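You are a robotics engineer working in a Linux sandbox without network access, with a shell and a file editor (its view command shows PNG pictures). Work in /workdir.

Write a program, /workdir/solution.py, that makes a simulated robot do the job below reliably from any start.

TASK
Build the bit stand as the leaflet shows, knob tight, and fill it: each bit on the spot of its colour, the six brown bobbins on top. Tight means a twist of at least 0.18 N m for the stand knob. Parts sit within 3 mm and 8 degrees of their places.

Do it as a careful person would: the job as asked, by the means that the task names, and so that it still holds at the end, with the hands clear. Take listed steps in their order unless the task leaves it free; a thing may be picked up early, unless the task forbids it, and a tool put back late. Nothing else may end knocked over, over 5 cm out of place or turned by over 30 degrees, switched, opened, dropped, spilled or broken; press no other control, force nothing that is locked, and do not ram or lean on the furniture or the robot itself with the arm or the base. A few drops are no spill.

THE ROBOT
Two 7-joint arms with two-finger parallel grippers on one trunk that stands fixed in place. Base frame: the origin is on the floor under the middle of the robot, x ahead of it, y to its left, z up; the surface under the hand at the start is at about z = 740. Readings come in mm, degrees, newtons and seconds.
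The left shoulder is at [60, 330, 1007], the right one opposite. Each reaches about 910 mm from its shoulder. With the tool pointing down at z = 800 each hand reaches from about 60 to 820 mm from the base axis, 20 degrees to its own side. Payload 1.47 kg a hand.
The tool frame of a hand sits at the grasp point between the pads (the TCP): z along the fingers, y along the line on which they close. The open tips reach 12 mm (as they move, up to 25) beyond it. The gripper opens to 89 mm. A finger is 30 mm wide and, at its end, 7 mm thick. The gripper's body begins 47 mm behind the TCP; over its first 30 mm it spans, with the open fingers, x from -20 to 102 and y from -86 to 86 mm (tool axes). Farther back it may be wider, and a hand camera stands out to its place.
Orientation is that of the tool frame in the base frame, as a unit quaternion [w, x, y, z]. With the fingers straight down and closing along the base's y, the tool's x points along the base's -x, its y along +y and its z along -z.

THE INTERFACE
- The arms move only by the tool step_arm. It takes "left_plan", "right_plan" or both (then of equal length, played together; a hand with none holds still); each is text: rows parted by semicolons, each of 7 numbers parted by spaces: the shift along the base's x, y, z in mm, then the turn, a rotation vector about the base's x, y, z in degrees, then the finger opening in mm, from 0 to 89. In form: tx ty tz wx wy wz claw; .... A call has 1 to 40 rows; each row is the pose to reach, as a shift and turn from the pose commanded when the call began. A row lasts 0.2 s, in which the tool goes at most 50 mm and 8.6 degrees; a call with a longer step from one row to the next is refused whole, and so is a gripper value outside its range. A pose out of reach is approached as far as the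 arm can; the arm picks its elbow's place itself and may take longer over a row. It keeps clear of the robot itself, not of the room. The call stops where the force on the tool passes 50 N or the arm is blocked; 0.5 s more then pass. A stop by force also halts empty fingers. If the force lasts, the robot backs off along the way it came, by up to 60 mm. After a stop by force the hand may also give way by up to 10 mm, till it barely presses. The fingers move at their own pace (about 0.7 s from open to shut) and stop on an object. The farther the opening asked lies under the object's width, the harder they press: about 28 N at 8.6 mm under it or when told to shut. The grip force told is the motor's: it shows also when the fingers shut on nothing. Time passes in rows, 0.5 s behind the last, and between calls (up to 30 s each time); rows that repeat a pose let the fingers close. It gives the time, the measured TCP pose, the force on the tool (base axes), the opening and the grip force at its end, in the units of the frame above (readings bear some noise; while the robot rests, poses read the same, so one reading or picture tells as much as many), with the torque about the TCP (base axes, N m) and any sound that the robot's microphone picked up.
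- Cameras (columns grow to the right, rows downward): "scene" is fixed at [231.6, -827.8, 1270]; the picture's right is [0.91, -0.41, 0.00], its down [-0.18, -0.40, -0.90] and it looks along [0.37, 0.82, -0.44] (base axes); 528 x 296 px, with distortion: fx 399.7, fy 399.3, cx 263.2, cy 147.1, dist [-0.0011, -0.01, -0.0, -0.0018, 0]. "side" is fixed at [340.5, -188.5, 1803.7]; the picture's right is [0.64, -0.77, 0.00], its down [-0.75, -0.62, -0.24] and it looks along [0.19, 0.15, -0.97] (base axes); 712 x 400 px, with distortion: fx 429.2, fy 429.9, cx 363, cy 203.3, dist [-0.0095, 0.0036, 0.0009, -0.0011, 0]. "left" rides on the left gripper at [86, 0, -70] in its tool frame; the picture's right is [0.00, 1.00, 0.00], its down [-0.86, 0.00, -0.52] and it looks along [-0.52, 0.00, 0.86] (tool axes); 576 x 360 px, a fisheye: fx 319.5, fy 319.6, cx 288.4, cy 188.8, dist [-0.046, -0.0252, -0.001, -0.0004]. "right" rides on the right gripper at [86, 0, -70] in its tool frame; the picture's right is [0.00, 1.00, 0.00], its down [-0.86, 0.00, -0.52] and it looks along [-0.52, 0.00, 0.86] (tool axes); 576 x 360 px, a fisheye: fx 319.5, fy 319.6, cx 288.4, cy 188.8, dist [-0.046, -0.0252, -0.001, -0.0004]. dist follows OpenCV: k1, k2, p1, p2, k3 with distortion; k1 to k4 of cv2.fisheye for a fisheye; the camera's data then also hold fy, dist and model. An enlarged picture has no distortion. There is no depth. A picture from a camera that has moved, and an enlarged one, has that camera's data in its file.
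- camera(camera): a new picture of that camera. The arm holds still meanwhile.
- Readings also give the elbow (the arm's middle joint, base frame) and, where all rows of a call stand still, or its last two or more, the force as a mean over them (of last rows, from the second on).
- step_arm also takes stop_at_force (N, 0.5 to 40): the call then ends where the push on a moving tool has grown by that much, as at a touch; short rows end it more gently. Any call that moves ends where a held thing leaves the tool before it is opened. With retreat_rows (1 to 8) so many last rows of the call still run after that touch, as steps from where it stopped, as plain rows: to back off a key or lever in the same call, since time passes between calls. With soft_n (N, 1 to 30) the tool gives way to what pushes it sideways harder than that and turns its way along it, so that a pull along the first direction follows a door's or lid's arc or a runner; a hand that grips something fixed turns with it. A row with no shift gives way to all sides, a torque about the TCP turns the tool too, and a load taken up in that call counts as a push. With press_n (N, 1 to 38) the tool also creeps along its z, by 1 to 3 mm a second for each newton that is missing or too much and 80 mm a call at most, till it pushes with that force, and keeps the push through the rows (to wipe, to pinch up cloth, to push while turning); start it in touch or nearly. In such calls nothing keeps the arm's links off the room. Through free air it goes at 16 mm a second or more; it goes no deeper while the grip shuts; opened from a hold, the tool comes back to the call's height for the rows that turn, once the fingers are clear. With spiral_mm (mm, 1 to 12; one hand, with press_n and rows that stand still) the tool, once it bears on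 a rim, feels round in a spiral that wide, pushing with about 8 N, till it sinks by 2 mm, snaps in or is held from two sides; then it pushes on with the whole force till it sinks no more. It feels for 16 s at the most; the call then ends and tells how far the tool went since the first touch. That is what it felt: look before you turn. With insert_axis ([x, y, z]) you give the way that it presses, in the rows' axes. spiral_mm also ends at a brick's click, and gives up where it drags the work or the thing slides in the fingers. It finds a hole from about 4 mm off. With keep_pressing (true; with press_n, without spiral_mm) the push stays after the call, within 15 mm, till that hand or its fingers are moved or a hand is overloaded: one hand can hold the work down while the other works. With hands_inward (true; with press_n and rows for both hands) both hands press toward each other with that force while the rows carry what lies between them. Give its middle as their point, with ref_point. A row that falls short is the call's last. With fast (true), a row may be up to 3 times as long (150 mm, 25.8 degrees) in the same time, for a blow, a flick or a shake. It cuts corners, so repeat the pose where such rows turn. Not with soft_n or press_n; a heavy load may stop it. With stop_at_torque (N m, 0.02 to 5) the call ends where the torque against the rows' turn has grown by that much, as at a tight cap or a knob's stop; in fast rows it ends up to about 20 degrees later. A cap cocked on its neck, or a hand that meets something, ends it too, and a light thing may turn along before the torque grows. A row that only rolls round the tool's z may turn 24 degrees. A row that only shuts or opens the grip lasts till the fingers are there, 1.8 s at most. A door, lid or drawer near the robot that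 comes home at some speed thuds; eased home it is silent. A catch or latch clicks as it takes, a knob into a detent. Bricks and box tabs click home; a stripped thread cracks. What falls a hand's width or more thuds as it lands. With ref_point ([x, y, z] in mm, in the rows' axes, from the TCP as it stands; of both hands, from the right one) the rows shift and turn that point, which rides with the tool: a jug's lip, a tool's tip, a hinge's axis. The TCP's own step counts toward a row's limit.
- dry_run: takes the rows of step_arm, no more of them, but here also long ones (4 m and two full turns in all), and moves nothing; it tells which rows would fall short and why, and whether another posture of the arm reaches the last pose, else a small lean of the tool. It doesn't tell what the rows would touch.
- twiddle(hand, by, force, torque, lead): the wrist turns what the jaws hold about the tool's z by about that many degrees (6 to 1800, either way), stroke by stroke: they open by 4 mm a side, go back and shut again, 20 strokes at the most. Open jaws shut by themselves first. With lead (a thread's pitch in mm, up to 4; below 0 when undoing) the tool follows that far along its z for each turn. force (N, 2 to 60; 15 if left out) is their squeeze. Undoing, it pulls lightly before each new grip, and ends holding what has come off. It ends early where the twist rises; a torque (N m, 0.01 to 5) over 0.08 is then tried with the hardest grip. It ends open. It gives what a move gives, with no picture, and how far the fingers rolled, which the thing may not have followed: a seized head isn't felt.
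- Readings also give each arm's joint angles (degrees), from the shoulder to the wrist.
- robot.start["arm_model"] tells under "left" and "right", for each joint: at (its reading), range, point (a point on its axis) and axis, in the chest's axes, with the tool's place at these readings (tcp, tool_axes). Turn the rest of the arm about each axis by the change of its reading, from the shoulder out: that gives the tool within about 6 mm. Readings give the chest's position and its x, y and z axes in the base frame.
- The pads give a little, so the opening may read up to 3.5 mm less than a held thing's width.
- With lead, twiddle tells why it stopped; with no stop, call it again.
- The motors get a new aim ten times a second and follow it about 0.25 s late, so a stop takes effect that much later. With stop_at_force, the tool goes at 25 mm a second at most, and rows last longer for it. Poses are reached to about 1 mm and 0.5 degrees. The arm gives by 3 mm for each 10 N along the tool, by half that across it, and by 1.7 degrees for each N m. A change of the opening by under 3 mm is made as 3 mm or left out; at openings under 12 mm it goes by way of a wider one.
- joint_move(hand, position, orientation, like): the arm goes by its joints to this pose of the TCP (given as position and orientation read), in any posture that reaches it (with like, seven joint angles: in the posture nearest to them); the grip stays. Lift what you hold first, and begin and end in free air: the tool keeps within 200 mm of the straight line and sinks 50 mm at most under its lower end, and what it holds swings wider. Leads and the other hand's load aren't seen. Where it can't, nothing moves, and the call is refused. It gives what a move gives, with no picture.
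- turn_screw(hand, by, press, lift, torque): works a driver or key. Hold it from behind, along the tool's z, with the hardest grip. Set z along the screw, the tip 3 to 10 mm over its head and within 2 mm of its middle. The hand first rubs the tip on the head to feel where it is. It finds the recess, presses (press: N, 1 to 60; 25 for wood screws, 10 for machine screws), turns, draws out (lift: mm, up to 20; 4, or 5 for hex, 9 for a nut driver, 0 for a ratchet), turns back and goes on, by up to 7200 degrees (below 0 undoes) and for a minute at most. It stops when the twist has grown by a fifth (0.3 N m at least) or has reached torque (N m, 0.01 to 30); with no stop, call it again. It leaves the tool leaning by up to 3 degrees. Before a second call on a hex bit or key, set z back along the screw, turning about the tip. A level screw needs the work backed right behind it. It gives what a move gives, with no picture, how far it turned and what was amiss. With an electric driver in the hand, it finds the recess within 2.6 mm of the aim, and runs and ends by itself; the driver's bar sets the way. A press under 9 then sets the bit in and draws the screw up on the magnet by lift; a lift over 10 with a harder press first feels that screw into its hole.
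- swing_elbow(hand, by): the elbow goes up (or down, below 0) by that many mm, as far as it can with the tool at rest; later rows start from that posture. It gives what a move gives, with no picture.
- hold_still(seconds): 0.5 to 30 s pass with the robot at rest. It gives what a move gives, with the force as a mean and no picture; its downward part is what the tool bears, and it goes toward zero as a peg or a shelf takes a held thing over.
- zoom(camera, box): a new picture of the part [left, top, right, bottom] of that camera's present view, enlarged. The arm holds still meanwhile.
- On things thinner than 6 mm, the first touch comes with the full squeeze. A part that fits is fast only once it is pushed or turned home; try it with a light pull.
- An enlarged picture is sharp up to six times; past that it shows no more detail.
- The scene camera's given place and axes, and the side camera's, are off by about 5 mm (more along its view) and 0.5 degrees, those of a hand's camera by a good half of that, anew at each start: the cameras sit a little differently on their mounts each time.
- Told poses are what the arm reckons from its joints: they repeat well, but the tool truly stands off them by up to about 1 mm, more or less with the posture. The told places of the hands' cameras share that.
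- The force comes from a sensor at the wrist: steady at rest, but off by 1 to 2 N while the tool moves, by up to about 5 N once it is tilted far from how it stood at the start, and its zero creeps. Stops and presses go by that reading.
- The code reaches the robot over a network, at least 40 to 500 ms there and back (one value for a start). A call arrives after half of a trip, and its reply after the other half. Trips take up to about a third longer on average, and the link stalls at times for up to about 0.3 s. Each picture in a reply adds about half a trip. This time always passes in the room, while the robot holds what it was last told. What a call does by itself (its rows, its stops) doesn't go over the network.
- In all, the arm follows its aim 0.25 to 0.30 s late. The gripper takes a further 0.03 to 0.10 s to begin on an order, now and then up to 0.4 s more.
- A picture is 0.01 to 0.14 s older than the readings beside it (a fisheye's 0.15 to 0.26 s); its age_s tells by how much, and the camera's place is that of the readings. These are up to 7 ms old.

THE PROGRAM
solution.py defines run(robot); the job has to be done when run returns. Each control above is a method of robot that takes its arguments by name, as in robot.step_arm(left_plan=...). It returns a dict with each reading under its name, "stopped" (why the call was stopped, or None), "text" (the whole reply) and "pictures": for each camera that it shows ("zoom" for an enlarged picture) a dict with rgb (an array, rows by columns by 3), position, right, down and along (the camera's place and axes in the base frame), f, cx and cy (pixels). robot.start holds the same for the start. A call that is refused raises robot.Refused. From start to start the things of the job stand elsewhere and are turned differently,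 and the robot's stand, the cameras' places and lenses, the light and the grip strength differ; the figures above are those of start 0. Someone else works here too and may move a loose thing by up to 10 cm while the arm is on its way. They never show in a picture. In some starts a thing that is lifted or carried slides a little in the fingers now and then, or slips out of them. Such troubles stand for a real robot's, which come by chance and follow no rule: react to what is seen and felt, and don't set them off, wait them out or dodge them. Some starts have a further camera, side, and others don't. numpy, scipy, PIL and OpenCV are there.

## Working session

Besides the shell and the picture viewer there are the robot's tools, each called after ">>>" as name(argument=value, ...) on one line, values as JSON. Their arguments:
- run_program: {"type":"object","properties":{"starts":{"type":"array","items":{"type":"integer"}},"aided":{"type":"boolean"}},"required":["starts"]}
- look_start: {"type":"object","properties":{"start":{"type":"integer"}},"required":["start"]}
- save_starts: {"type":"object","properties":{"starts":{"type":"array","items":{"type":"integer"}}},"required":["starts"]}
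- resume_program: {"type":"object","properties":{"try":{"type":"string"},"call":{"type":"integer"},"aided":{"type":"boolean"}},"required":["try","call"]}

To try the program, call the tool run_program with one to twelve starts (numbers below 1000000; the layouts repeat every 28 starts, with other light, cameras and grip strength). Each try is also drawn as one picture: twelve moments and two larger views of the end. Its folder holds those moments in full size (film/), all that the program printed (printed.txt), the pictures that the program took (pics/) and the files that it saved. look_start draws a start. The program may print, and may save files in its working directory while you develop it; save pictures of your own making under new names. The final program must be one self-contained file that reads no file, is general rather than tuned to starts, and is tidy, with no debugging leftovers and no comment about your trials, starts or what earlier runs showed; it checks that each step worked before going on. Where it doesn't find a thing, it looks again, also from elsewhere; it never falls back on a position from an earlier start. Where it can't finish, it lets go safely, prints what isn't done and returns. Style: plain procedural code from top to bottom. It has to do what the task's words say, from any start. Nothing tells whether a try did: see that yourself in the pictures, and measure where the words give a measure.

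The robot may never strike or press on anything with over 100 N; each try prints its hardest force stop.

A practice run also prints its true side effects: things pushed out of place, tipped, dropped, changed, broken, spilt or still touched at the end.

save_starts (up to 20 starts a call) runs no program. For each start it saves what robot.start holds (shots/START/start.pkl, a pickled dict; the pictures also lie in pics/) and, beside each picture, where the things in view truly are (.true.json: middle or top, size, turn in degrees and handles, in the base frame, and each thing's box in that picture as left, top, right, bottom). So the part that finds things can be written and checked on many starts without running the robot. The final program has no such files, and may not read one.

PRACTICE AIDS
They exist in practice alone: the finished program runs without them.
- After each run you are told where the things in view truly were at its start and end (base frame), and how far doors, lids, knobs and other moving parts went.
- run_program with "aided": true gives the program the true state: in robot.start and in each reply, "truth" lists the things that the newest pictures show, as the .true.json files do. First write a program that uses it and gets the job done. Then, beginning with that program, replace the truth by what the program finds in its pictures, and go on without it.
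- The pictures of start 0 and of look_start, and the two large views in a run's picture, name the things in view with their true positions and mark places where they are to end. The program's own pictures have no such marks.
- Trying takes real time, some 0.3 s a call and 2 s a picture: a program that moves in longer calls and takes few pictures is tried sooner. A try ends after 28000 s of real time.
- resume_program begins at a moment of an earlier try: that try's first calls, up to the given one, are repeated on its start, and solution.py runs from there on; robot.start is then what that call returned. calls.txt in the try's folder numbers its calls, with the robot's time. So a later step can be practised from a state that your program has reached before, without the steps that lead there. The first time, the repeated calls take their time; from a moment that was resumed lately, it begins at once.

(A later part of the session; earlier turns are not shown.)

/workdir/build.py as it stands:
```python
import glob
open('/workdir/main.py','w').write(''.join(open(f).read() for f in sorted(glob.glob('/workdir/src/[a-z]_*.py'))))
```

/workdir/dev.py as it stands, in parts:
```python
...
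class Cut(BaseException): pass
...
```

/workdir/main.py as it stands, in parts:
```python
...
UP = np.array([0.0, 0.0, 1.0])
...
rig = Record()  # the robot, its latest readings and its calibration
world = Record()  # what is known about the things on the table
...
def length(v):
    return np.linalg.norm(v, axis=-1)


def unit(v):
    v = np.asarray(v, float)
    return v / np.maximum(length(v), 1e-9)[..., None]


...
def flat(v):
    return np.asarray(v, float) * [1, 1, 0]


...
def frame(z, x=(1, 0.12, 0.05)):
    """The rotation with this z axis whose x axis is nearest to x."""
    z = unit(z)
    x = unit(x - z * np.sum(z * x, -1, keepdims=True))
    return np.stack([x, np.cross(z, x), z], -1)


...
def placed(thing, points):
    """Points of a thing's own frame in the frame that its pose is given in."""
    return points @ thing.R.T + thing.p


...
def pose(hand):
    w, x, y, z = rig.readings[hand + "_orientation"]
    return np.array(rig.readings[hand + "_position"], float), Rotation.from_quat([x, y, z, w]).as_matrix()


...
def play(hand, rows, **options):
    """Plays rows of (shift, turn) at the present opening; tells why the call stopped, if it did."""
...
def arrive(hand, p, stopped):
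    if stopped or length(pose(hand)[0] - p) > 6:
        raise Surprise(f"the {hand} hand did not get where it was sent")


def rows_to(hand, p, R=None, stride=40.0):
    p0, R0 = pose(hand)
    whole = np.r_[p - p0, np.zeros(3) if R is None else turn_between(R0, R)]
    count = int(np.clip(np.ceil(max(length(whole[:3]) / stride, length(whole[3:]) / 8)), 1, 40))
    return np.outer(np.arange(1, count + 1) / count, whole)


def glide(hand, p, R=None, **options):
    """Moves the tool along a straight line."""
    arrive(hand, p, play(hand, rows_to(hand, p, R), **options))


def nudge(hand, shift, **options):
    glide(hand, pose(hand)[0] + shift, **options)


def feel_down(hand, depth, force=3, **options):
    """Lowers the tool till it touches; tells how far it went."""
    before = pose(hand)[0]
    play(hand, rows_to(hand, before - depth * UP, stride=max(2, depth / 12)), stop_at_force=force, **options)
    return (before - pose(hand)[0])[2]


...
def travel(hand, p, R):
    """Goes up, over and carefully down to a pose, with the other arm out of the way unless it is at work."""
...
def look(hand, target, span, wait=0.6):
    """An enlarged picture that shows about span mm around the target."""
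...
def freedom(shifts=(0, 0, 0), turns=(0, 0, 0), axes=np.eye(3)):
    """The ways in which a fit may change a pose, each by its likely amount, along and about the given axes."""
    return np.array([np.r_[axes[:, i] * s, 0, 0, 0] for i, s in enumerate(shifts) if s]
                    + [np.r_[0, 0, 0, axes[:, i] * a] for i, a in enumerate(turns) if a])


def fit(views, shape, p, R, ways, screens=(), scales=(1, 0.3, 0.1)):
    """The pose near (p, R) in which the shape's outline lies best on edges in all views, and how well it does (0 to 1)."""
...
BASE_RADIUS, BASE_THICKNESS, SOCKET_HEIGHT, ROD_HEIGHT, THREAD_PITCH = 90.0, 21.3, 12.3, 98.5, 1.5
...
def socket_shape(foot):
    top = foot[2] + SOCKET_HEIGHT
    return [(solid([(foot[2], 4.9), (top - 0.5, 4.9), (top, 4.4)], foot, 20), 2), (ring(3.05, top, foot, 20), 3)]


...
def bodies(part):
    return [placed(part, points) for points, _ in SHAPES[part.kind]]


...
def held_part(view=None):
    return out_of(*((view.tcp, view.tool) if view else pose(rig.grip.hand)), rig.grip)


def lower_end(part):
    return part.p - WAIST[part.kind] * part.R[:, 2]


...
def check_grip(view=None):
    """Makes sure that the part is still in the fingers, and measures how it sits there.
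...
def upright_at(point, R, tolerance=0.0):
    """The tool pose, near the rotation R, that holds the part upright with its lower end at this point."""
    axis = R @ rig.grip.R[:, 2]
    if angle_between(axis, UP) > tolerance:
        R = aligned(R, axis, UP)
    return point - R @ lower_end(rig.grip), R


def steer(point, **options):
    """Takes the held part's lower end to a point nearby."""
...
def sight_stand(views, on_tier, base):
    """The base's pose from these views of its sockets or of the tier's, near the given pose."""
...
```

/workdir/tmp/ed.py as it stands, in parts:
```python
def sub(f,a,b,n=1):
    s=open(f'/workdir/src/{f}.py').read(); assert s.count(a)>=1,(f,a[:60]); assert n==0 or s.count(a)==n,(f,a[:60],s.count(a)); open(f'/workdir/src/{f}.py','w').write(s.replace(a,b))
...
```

View /workdir/tmp/m.png

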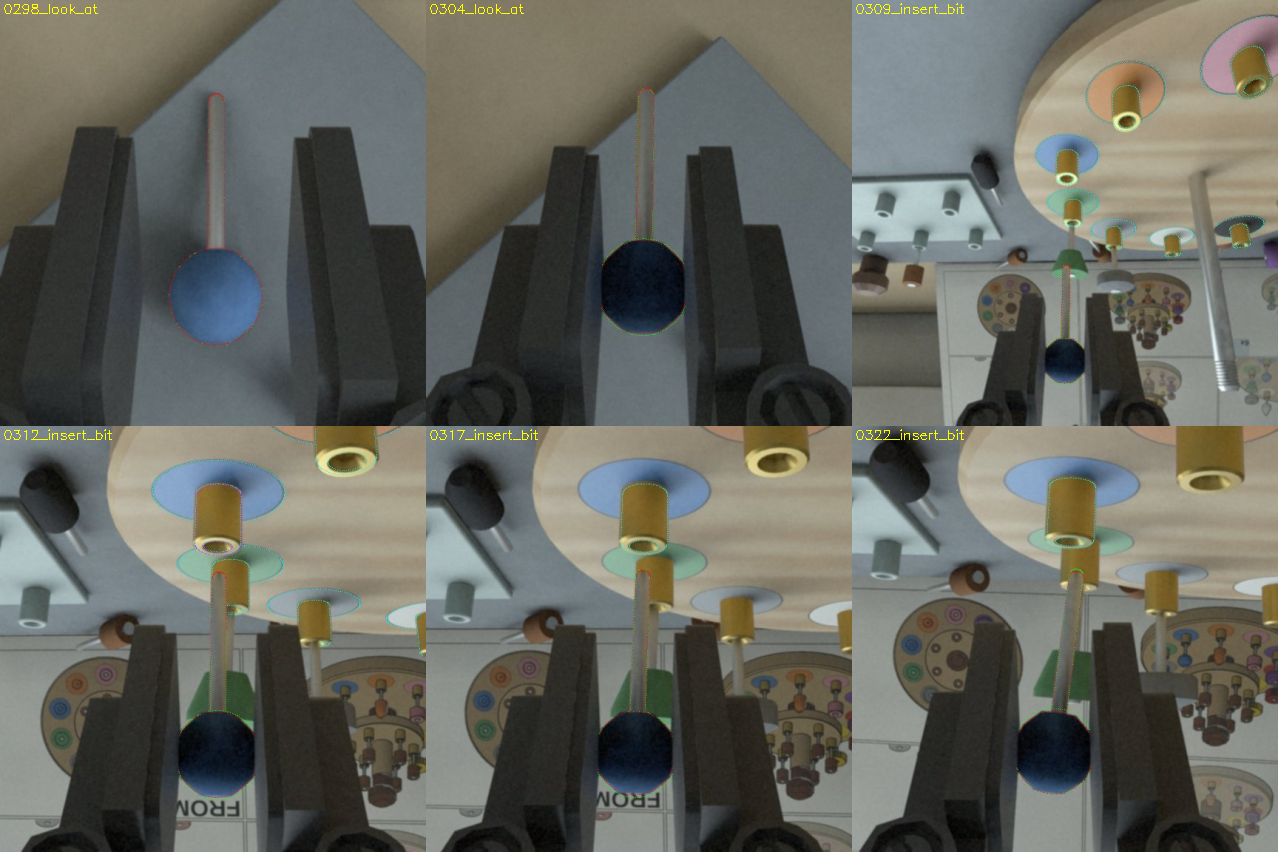

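```bash
cd /workdir; cat tmp/ed.py; cat solution.py; cat > tmp/e1.py <<'E'
from ed import *
sub('b_arm','''    """Moves the tool along a straight line."""
    arrive(hand, p, play(hand, rows_to(hand, p, R), **options))
''','''    """Moves the tool along a straight line; goes on once if it falls short, as it does after a push."""
    stopped = play(hand, rows_to(hand, p, R), **options)
    if not stopped and length(pose(hand)[0] - p) > 2.5:
        stopped = play(hand, rows_to(hand, p, R), **options)
    arrive(hand, p, stopped)
''')
E
cd tmp && python e1.py; cd ..; python build.py
cat > exp3.py <<'E'
import trial, main as M, numpy as np
from main import *
def insert_bit(job,R):
    hand=rig.grip.hand
    socket = lower_end(job) + (SOCKET_HEIGHT - 0.3) * UP
    travel(hand, *upright_at(placed(world.base, socket) + 42 * UP, R))
    first = M.look(hand, placed(world.base, socket) + 25 * UP, 150)
    M.check_grip(first)
    base = sight_stand([first], False, world.base); mouth = placed(base, socket)
    steer(mouth + 6 * UP, stop_at_force=4)
    for o in ({},{'soft_n':2}):
        a=pose(hand)[0]; play(hand,rows_to(hand,a-4*UP,stride=1),stop_at_force=9,**o); print('DRIFT',o,pose(hand)[0]-a); steer(mouth+6*UP)
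    k=0
    for u,v in ((0,0),(1.2,0),(-1.2,0),(0,1.5),(2.2,0),(-2.2,0),(3.3,0),(-3.3,0)):
      for tactic in (0,1,2):
        view = M.look(hand, mouth + 18 * UP, 80); M.check_grip(view)
        if k==0: base = sight_stand([first, view], False, base); mouth = placed(base, socket)
        k+=1
        ways = freedom((0.7, 0.7, 0), axes=frame(mouth - view.eye))
        mouth, _, score = M.fit([view], socket_shape(-SOCKET_HEIGHT * UP), mouth, np.eye(3), ways, bodies(held_part(view)), (1, 0.3))
        s=unit(flat(mouth-view.eye)); t=np.cross(UP,s); B=np.array([s,t,UP])
        aim=mouth+u*s+v*t
        steer(aim+4*UP)
        for _ in range(2):
            if length(flat(aim-lower_end(held_part())))>0.3: steer(aim+3*UP)
        rel=lambda:B@(lower_end(held_part())-mouth)
        out=f'TRY {job.kind} t{tactic} tilt{B@held_part().R[:,2]*57} from{rel()}'
        F0=np.array(rig.readings[hand+'_ft_force'])
        if tactic!=1:
            feel_down(hand,rel()[2]+13.5,force=5 if tactic==0 else 10); out+=f' push{rel()} F{B@(rig.readings[hand+"_ft_force"]-F0)}'
        if rel()[2]>-11.5:
            play(hand,np.zeros((2,6)),press_n=9,spiral_mm=3,insert_axis=[0,0,-1]); out+=f' spiral{rel()} F{B@(rig.readings[hand+"_ft_force"]-F0)}'
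        print(out)
        M.look(hand, mouth + 18 * UP, 80)
        nudge(hand,(5-rel()[2])*UP)
    raise trial.Cut('end of experiment')
M.insert_bit=insert_bit
run=trial.run
E
echo 'import sys; sys.path.insert(0,"/workdir")
from exp3 import run' > solution.py
echo '{"real":1500,"setbacks":3,"only":{"0":["white"],"2":["grey"],"3":["grey"],"5":["black"],"7":["blue"],"9":["red"],"1":["blue"],"12":["green"]}}' > opt.json; python -c "import solution"
```

```text
def sub(f,a,b,n=1):
    s=open(f'/workdir/src/{f}.py').read(); assert s.count(a)>=1,(f,a[:60]); assert n==0 or s.count(a)==n,(f,a[:60],s.count(a)); open(f'/workdir/src/{f}.py','w').write(s.replace(a,b))
def cut(f,name,new):
    "replace a top-level def"
    import re
    s=open(f'/workdir/src/{f}.py').read(); m=re.search(r'^def '+name+r'\(.*?(?=^\S|\Z)',s,re.S|re.M); assert m,name
    body=m[0]; tail=body[len(body.rstrip('\n')):]
    open(f'/workdir/src/{f}.py','w').write(s[:m.start()]+((new.strip('\n')+tail) if new else '')+s[m.end():])
import sys; sys.path.insert(0,'/workdir')
from trial import run
```

>>> run_program(starts=[0,2,3,5,7,9,1,12])

```text
start 0: the program ran to its end; ended at 820 s after 503 calls; force stops 0; side effects: bs white is still touched; picture: runs/018_start0/film.png
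truly, at the start (base frame, mm): bit stand base middle [615.0, -40.0, 809.0], turned -90.0 degrees; barrel stone middle [554.0, 76.0, 757.0], turned 167.0 degrees; bullet stone middle [590.0, 103.0, 759.0], turned -130.0 degrees; ball stone middle [751.0, 193.0, 754.0], turned -73.0 degrees; cup stone middle [734.0, -34.0, 755.0], turned -76.0 degrees; saucer stone middle [683.0, 159.0, 760.0], turned -172.0 degrees; felt cone middle [725.0, 283.0, 756.0], turned 85.0 degrees; rubber point middle [758.0, 103.0, 755.0], turned -151.0 degrees; bristle wheel middle [624.0, 259.0, 763.0], turned -147.0 degrees; flap wheel middle [578.0, 304.0, 758.0], turned 150.0 degrees; buffing wheel middle [720.0, 142.0, 760.0], turned 78.0 degrees; turned spacer middle [534.0, -290.0, 764.0], turned -26.0 degrees; upper tier middle [493.0, -209.0, 778.0], turned 89.0 degrees; sanding bobbin middle [621.0, 104.0, 759.0], turned 147.0 degrees; sanding bobbin middle [589.0, -175.0, 755.0], turned 33.0 degrees; sanding bobbin middle [686.0, -279.0, 755.0], turned 21.0 degrees
truly, at the end (base frame, mm): bit stand base middle [626.0, -50.0, 809.0], turned -93.0 degrees; barrel stone middle [552.0, 76.0, 757.0], turned 167.0 degrees; bullet stone middle [589.0, 102.0, 759.0], turned -129.0 degrees; ball stone middle [752.0, 192.0, 754.0], turned -73.0 degrees; cup stone middle [739.0, -35.0, 754.0], turned -85.0 degrees; saucer stone middle [681.0, 158.0, 760.0], turned -172.0 degrees; felt cone middle [560.0, -46.0, 957.0], turned -51.0 degrees; rubber point middle [757.0, 102.0, 755.0], turned -151.0 degrees; bristle wheel middle [623.0, 257.0, 763.0], turned -147.0 degrees; flap wheel middle [577.0, 305.0, 758.0], turned 150.0 degrees; buffing wheel middle [720.0, 139.0, 760.0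], turned 78.0 degrees; turned spacer middle [534.0, -289.0, 764.0], turned -26.0 degrees; upper tier middle [493.0, -208.0, 778.0], turned 89.0 degrees; sanding bobbin middle [620.0, 104.0, 759.0], turned 149.0 degrees; sanding bobbin middle [588.0, -176.0, 755.0], turned 33.0 degrees; sanding bobbin middle [685.0, -280.0, 755.0], turned 21.0 degrees

start 2: the program ran to its end; ended at 395 s after 222 calls; force stops 0; side effects: none; picture: runs/018_start2/film.png
truly, at the start (base frame, mm): bit stand base middle [620.0, -40.0, 809.0], turned -90.0 degrees; barrel stone middle [689.0, 116.0, 757.0], turned 14.0 degrees; bullet stone middle [745.0, -25.0, 755.0], turned 89.0 degrees; ball stone middle [616.0, 270.0, 758.0], turned -169.0 degrees; cup stone middle [592.0, 95.0, 774.0], turned -90.0 degrees; saucer stone middle [744.0, 98.0, 760.0], turned -87.0 degrees; felt cone middle [750.0, 202.0, 756.0], turned -152.0 degrees; rubber point middle [557.0, 168.0, 755.0], turned -72.0 degrees; bristle wheel middle [710.0, 217.0, 759.0], turned -66.0 degrees; flap wheel middle [585.0, 305.0, 758.0], turned -174.0 degrees; buffing wheel middle [718.0, 149.0, 760.0], turned -88.0 degrees; turned spacer middle [491.0, -310.0, 764.0], turned -163.0 degrees; upper tier middle [520.0, -220.0, 778.0], turned 107.0 degrees; sanding bobbin middle [684.0, -155.0, 755.0], turned -178.0 degrees; sanding bobbin middle [731.0, -163.0, 755.0], turned 168.0 degrees; sanding bobbin middle [741.0, -323.0, 755.0], turned -6.0 degrees
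truly, at the end (base frame, mm): bit stand base middle [614.0, -31.0, 809.0], turned -88.0 degrees; barrel stone middle [689.0, 116.0, 757.0], turned 14.0 degrees; bullet stone middle [745.0, -25.0, 755.0], turned 89.0 degrees; ball stone middle [617.0, 271.0, 758.0], turned -169.0 degrees; cup stone middle [592.0, 95.0, 774.0], turned -90.0 degrees; saucer stone middle [674.0, -15.0, 781.0], turned 129.0 degrees; felt cone middle [750.0, 202.0, 756.0], turned -152.0 degrees; rubber point middle [558.0, 168.0, 755.0], turned -72.0 degrees; bristle wheel middle [710.0, 217.0, 759.0], turned -66.0 degrees; flap wheel middle [586.0, 305.0, 758.0], turned -174.0 degrees; buffing wheel middle [718.0, 149.0, 760.0], turned -88.0 degrees; turned spacer middle [491.0, -310.0, 764.0], turned -163.0 degrees; upper tier middle [520.0, -220.0, 778.0], turned 107.0 degrees; sanding bobbin middle [685.0, -155.0, 755.0], turned -178.0 degrees; sanding bobbin middle [732.0, -163.0, 755.0], turned 168.0 degrees; sanding bobbin middle [742.0, -322.0, 755.0], turned -6.0 degrees

start 3: the program ran to its end; ended at 904 s after 525 calls; force stops 1, the hardest at 50 N; side effects: bs grey is still touched; picture: runs/018_start3/film.png
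truly, at the start (base frame, mm): bit stand base middle [620.0, -40.0, 809.0], turned -90.0 degrees; barrel stone middle [669.0, 170.0, 761.0], turned -49.0 degrees; bullet stone middle [747.0, 56.0, 755.0], turned -58.0 degrees; ball stone middle [604.0, 286.0, 756.0], turned 115.0 degrees; cup stone middle [771.0, 157.0, 762.0], turned 86.0 degrees; saucer stone middle [586.0, 146.0, 759.0], turned 103.0 degrees; felt cone middle [680.0, 282.0, 755.0], turned -68.0 degrees; rubber point middle [603.0, 104.0, 759.0], turned -148.0 degrees; bristle wheel middle [718.0, 328.0, 759.0], turned 83.0 degrees; flap wheel middle [639.0, 321.0, 758.0], turned 159.0 degrees; buffing wheel middle [601.0, -185.0, 756.0], turned -159.0 degrees; turned spacer middle [523.0, -277.0, 764.0], turned 116.0 degrees; upper tier middle [451.0, -114.0, 776.0], turned -68.0 degrees; sanding bobbin middle [752.0, 113.0, 755.0], turned 14.0 degrees; sanding bobbin middle [760.0, -206.0, 755.0], turned 57.0 degrees; sanding bobbin middle [675.0, -309.0, 755.0], turned -33.0 degrees
truly, at the end (base frame, mm): bit stand base middle [624.0, -40.0, 809.0], turned -96.0 degrees; barrel stone middle [668.0, 170.0, 761.0], turned -49.0 degrees; bullet stone middle [747.0, 56.0, 755.0], turned -58.0 degrees; ball stone middle [603.0, 288.0, 756.0], turned 116.0 degrees; cup stone middle [771.0, 157.0, 761.0], turned 86.0 degrees; saucer stone middle [672.0, -85.0, 790.0], turned 129.0 degrees; felt cone middle [680.0, 283.0, 755.0], turned -65.0 degrees; rubber point middle [603.0, 104.0, 759.0], turned -148.0 degrees; bristle wheel middle [717.0, 328.0, 759.0], turned 83.0 degrees; flap wheel middle [639.0, 321.0, 758.0], turned 159.0 degrees; buffing wheel middle [583.0, -211.0, 769.0], turned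 44.0 degrees; turned spacer middle [523.0, -276.0, 764.0], turned 116.0 degrees; upper tier middle [450.0, -114.0, 776.0], turned -68.0 degrees; sanding bobbin middle [752.0, 113.0, 755.0], turned 14.0 degrees; sanding bobbin middle [760.0, -206.0, 755.0], turned 57.0 degrees; sanding bobbin middle [675.0, -308.0, 755.0], turned -33.0 degrees

start 5: the program ran to its end; ended at 852 s after 498 calls; force stops 0; side effects: bs black is still touched; picture: runs/018_start5/film.png
truly, at the start (base frame, mm): bit stand base middle [620.0, 10.0, 809.0], turned -90.0 degrees; barrel stone middle [753.0, 204.0, 757.0], turned -83.0 degrees; bullet stone middle [698.0, 206.0, 755.0], turned -89.0 degrees; ball stone middle [662.0, 348.0, 754.0], turned 44.0 degrees; cup stone middle [549.0, 175.0, 754.0], turned 173.0 degrees; saucer stone middle [748.0, 50.0, 760.0], turned 165.0 degrees; felt cone middle [613.0, 363.0, 756.0], turned -97.0 degrees; rubber point middle [561.0, 213.0, 755.0], turned 14.0 degrees; bristle wheel middle [697.0, 314.0, 759.0], turned 103.0 degrees; flap wheel middle [740.0, 271.0, 758.0], turned -1.0 degrees; buffing wheel middle [609.0, 128.0, 760.0], turned 20.0 degrees; turned spacer middle [433.0, -258.0, 754.0], turned 86.0 degrees; upper tier middle [555.0, -160.0, 778.0], turned -90.0 degrees; sanding bobbin middle [765.0, -63.0, 755.0], turned 154.0 degrees; sanding bobbin middle [746.0, -213.0, 755.0], turned 68.0 degrees; sanding bobbin middle [646.0, -235.0, 759.0], turned -160.0 degrees
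truly, at the end (base frame, mm): bit stand base middle [608.0, 8.0, 809.0], turned -80.0 degrees; barrel stone middle [754.0, 204.0, 757.0], turned -83.0 degrees; bullet stone middle [698.0, 206.0, 755.0], turned -89.0 degrees; ball stone middle [662.0, 348.0, 754.0], turned 44.0 degrees; cup stone middle [549.0, 175.0, 754.0], turned 173.0 degrees; saucer stone middle [749.0, 50.0, 760.0], turned 165.0 degrees; felt cone middle [613.0, 363.0, 756.0], turned -98.0 degrees; rubber point middle [656.0, 51.0, 806.0], turned -101.0 degrees; bristle wheel middle [697.0, 314.0, 759.0], turned 103.0 degrees; flap wheel middle [740.0, 271.0, 758.0], turned -1.0 degrees; buffing wheel middle [610.0, 128.0, 760.0], turned 20.0 degrees; turned spacer middle [433.0, -258.0, 754.0], turned 86.0 degrees; upper tier middle [555.0, -160.0, 778.0], turned -90.0 degrees; sanding bobbin middle [766.0, -63.0, 755.0], turned 154.0 degrees; sanding bobbin middle [747.0, -213.0, 755.0], turned 68.0 degrees; sanding bobbin middle [647.0, -235.0, 759.0], turned -160.0 degrees

start 7: the program ran to its end; ended at 827 s after 447 calls; force stops 0; side effects: none; picture: runs/018_start7/film.png
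truly, at the start (base frame, mm): bit stand base middle [620.0, -40.0, 809.0], turned -90.0 degrees; barrel stone middle [643.0, 56.0, 757.0], turned 86.0 degrees; bullet stone middle [685.0, 94.0, 755.0], turned -10.0 degrees; ball stone middle [728.0, 318.0, 754.0], turned -40.0 degrees; cup stone middle [573.0, -168.0, 754.0], turned 157.0 degrees; saucer stone middle [557.0, 134.0, 760.0], turned 24.0 degrees; felt cone middle [728.0, 265.0, 756.0], turned -152.0 degrees; rubber point middle [642.0, -151.0, 755.0], turned -89.0 degrees; bristle wheel middle [581.0, 311.0, 759.0], turned 75.0 degrees; flap wheel middle [678.0, 217.0, 758.0], turned 66.0 degrees; buffing wheel middle [738.0, 66.0, 760.0], turned 20.0 degrees; turned spacer middle [503.0, -315.0, 764.0], turned -54.0 degrees; upper tier middle [453.0, -218.0, 776.0], turned 119.0 degrees; sanding bobbin middle [761.0, -168.0, 755.0], turned -135.0 degrees; sanding bobbin middle [731.0, -89.0, 755.0], turned 109.0 degrees; sanding bobbin middle [778.0, -333.0, 761.0], turned -98.0 degrees
truly, at the end (base frame, mm): bit stand base middle [619.0, -29.0, 809.0], turned -95.0 degrees; barrel stone middle [648.0, 67.0, 757.0], turned 76.0 degrees; bullet stone middle [685.0, 94.0, 755.0], turned -10.0 degrees; ball stone middle [479.0, 385.0, 745.0], turned -85.0 degrees; cup stone middle [573.0, -168.0, 754.0], turned 157.0 degrees; saucer stone middle [557.0, 134.0, 760.0], turned 24.0 degrees; felt cone middle [728.0, 265.0, 756.0], turned -152.0 degrees; rubber point middle [642.0, -151.0, 755.0], turned -89.0 degrees; bristle wheel middle [581.0, 311.0, 759.0], turned 75.0 degrees; flap wheel middle [678.0, 217.0, 758.0], turned 66.0 degrees; buffing wheel middle [738.0, 66.0, 760.0], turned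 20.0 degrees; turned spacer middle [503.0, -315.0, 764.0], turned -54.0 degrees; upper tier middle [453.0, -218.0, 776.0], turned 119.0 degrees; sanding bobbin middle [761.0, -168.0, 755.0], turned -135.0 degrees; sanding bobbin middle [732.0, -89.0, 755.0], turned 109.0 degrees; sanding bobbin middle [778.0, -333.0, 761.0], turned -98.0 degrees

start 9: the program ran to its end; ended at 558 s after 332 calls; force stops 0; side effects: bs red is still touched; picture: runs/018_start9/film.png
truly, at the start (base frame, mm): bit stand base middle [574.0, 10.0, 809.0], turned 7.0 degrees; barrel stone middle [682.0, 234.0, 757.0], turned 121.0 degrees; bullet stone middle [592.0, 231.0, 777.0], turned -90.0 degrees; ball stone middle [740.0, 282.0, 754.0], turned 19.0 degrees; cup stone middle [686.0, 188.0, 754.0], turned 172.0 degrees; saucer stone middle [622.0, 153.0, 764.0], turned 150.0 degrees; felt cone middle [646.0, 384.0, 756.0], turned -36.0 degrees; rubber point middle [765.0, 218.0, 755.0], turned -97.0 degrees; bristle wheel middle [734.0, 240.0, 759.0], turned -95.0 degrees; flap wheel middle [683.0, 359.0, 758.0], turned -126.0 degrees; buffing wheel middle [725.0, 156.0, 760.0], turned -58.0 degrees; turned spacer middle [539.0, -262.0, 764.0], turned -42.0 degrees; upper tier middle [555.0, -160.0, 778.0], turned -90.0 degrees; sanding bobbin middle [764.0, -169.0, 755.0], turned 28.0 degrees; sanding bobbin middle [757.0, -111.0, 755.0], turned 178.0 degrees; sanding bobbin middle [692.0, -308.0, 755.0], turned -75.0 degrees
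truly, at the end (base frame, mm): bit stand base middle [562.0, 7.0, 809.0], turned 7.0 degrees; barrel stone middle [682.0, 234.0, 757.0], turned 121.0 degrees; bullet stone middle [592.0, 232.0, 777.0], turned -90.0 degrees; ball stone middle [740.0, 282.0, 754.0], turned 19.0 degrees; cup stone middle [686.0, 188.0, 754.0], turned 172.0 degrees; saucer stone middle [623.0, 153.0, 764.0], turned 150.0 degrees; felt cone middle [647.0, 385.0, 756.0], turned -36.0 degrees; rubber point middle [765.0, 218.0, 755.0], turned -97.0 degrees; bristle wheel middle [734.0, 240.0, 759.0], turned -95.0 degrees; flap wheel middle [511.0, -19.0, 808.0], turned 141.0 degrees; buffing wheel middle [726.0, 156.0, 760.0], turned -58.0 degrees; turned spacer middle [539.0, -262.0, 764.0], turned -42.0 degrees; upper tier middle [555.0, -160.0, 778.0], turned -90.0 degrees; sanding bobbin middle [764.0, -169.0, 755.0], turned 28.0 degrees; sanding bobbin middle [757.0, -110.0, 755.0], turned 178.0 degrees; sanding bobbin middle [692.0, -308.0, 755.0], turned -75.0 degrees

start 1: the program ran to its end; ended at 603 s after 328 calls; force stops 0; side effects: none; picture: runs/018_start1/film.png
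truly, at the start (base frame, mm): bit stand base middle [576.0, -32.0, 809.0], turned -176.0 degrees; barrel stone middle [729.0, 25.0, 757.0], turned 14.0 degrees; bullet stone middle [693.0, -121.0, 755.0], turned 172.0 degrees; ball stone middle [584.0, 283.0, 757.0], turned 34.0 degrees; cup stone middle [722.0, 99.0, 754.0], turned 34.0 degrees; saucer stone middle [687.0, 177.0, 760.0], turned -98.0 degrees; felt cone middle [656.0, 284.0, 756.0], turned 3.0 degrees; rubber point middle [572.0, 140.0, 776.0], turned -89.0 degrees; bristle wheel middle [691.0, 222.0, 759.0], turned 107.0 degrees; flap wheel middle [694.0, 259.0, 758.0], turned -15.0 degrees; buffing wheel middle [736.0, -136.0, 760.0], turned 59.0 degrees; turned spacer middle [493.0, -306.0, 764.0], turned 130.0 degrees; upper tier middle [473.0, -208.0, 778.0], turned 164.0 degrees; sanding bobbin middle [581.0, -253.0, 755.0], turned 177.0 degrees; sanding bobbin middle [608.0, -217.0, 755.0], turned -55.0 degrees; sanding bobbin middle [725.0, -398.0, 755.0], turned -103.0 degrees
truly, at the end (base frame, mm): bit stand base middle [610.0, 40.0, 818.0], turned 59.0 degrees; barrel stone middle [729.0, 25.0, 757.0], turned 14.0 degrees; bullet stone middle [693.0, -121.0, 755.0], turned 172.0 degrees; ball stone middle [556.0, -87.0, 754.0], turned -47.0 degrees; cup stone middle [722.0, 99.0, 754.0], turned 34.0 degrees; saucer stone middle [687.0, 177.0, 760.0], turned -98.0 degrees; felt cone middle [656.0, 284.0, 756.0], turned 3.0 degrees; rubber point middle [573.0, 141.0, 776.0], turned -89.0 degrees; bristle wheel middle [691.0, 222.0, 759.0], turned 107.0 degrees; flap wheel middle [694.0, 259.0, 758.0], turned -15.0 degrees; buffing wheel middle [736.0, -135.0, 760.0], turned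 59.0 degrees; turned spacer middle [493.0, -306.0, 764.0], turned 130.0 degrees; upper tier middle [474.0, -208.0, 778.0], turned 164.0 degrees; sanding bobbin middle [582.0, -253.0, 755.0], turned 177.0 degrees; sanding bobbin middle [608.0, -217.0, 755.0], turned -55.0 degrees; sanding bobbin middle [726.0, -398.0, 755.0], turned -103.0 degrees

start 12: the program ran to its end; ended at 948 s after 548 calls; force stops 0; side effects: bs base is still touched; bs green is still touched; picture: runs/018_start12/film.png
truly, at the start (base frame, mm): bit stand base middle [620.0, -40.0, 809.0], turned -90.0 degrees; barrel stone middle [603.0, 77.0, 757.0], turned 11.0 degrees; bullet stone middle [717.0, 155.0, 755.0], turned 146.0 degrees; ball stone middle [713.0, 331.0, 754.0], turned 61.0 degrees; cup stone middle [713.0, 121.0, 754.0], turned -6.0 degrees; saucer stone middle [752.0, 90.0, 760.0], turned -44.0 degrees; felt cone middle [700.0, 288.0, 756.0], turned 122.0 degrees; rubber point middle [694.0, 91.0, 755.0], turned 43.0 degrees; bristle wheel middle [616.0, 343.0, 759.0], turned -70.0 degrees; flap wheel middle [592.0, 224.0, 774.0], turned -90.0 degrees; buffing wheel middle [550.0, 108.0, 756.0], turned 140.0 degrees; turned spacer middle [480.0, -294.0, 764.0], turned 81.0 degrees; upper tier middle [534.0, -216.0, 778.0], turned 176.0 degrees; sanding bobbin middle [762.0, -167.0, 755.0], turned -102.0 degrees; sanding bobbin middle [759.0, 36.0, 755.0], turned -63.0 degrees; sanding bobbin middle [697.0, -426.0, 761.0], turned -55.0 degrees
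truly, at the end (base frame, mm): bit stand base middle [621.0, -36.0, 809.0], turned -87.0 degrees; barrel stone middle [603.0, 77.0, 757.0], turned 11.0 degrees; bullet stone middle [718.0, 156.0, 755.0], turned 146.0 degrees; ball stone middle [714.0, 331.0, 754.0], turned 61.0 degrees; cup stone middle [650.0, -111.0, 793.0], turned -115.0 degrees; saucer stone middle [753.0, 91.0, 760.0], turned -44.0 degrees; felt cone middle [700.0, 288.0, 756.0], turned 122.0 degrees; rubber point middle [695.0, 91.0, 755.0], turned 43.0 degrees; bristle wheel middle [616.0, 343.0, 759.0], turned -70.0 degrees; flap wheel middle [592.0, 224.0, 774.0], turned -90.0 degrees; buffing wheel middle [550.0, 108.0, 756.0], turned 140.0 degrees; turned spacer middle [481.0, -294.0, 764.0], turned 81.0 degrees; upper tier middle [535.0, -216.0, 778.0], turned 176.0 degrees; sanding bobbin middle [763.0, -165.0, 755.0], turned -102.0 degrees; sanding bobbin middle [768.0, 26.0, 755.0], turned -62.0 degrees; sanding bobbin middle [697.0, -426.0, 761.0], turned -55.0 degrees
```

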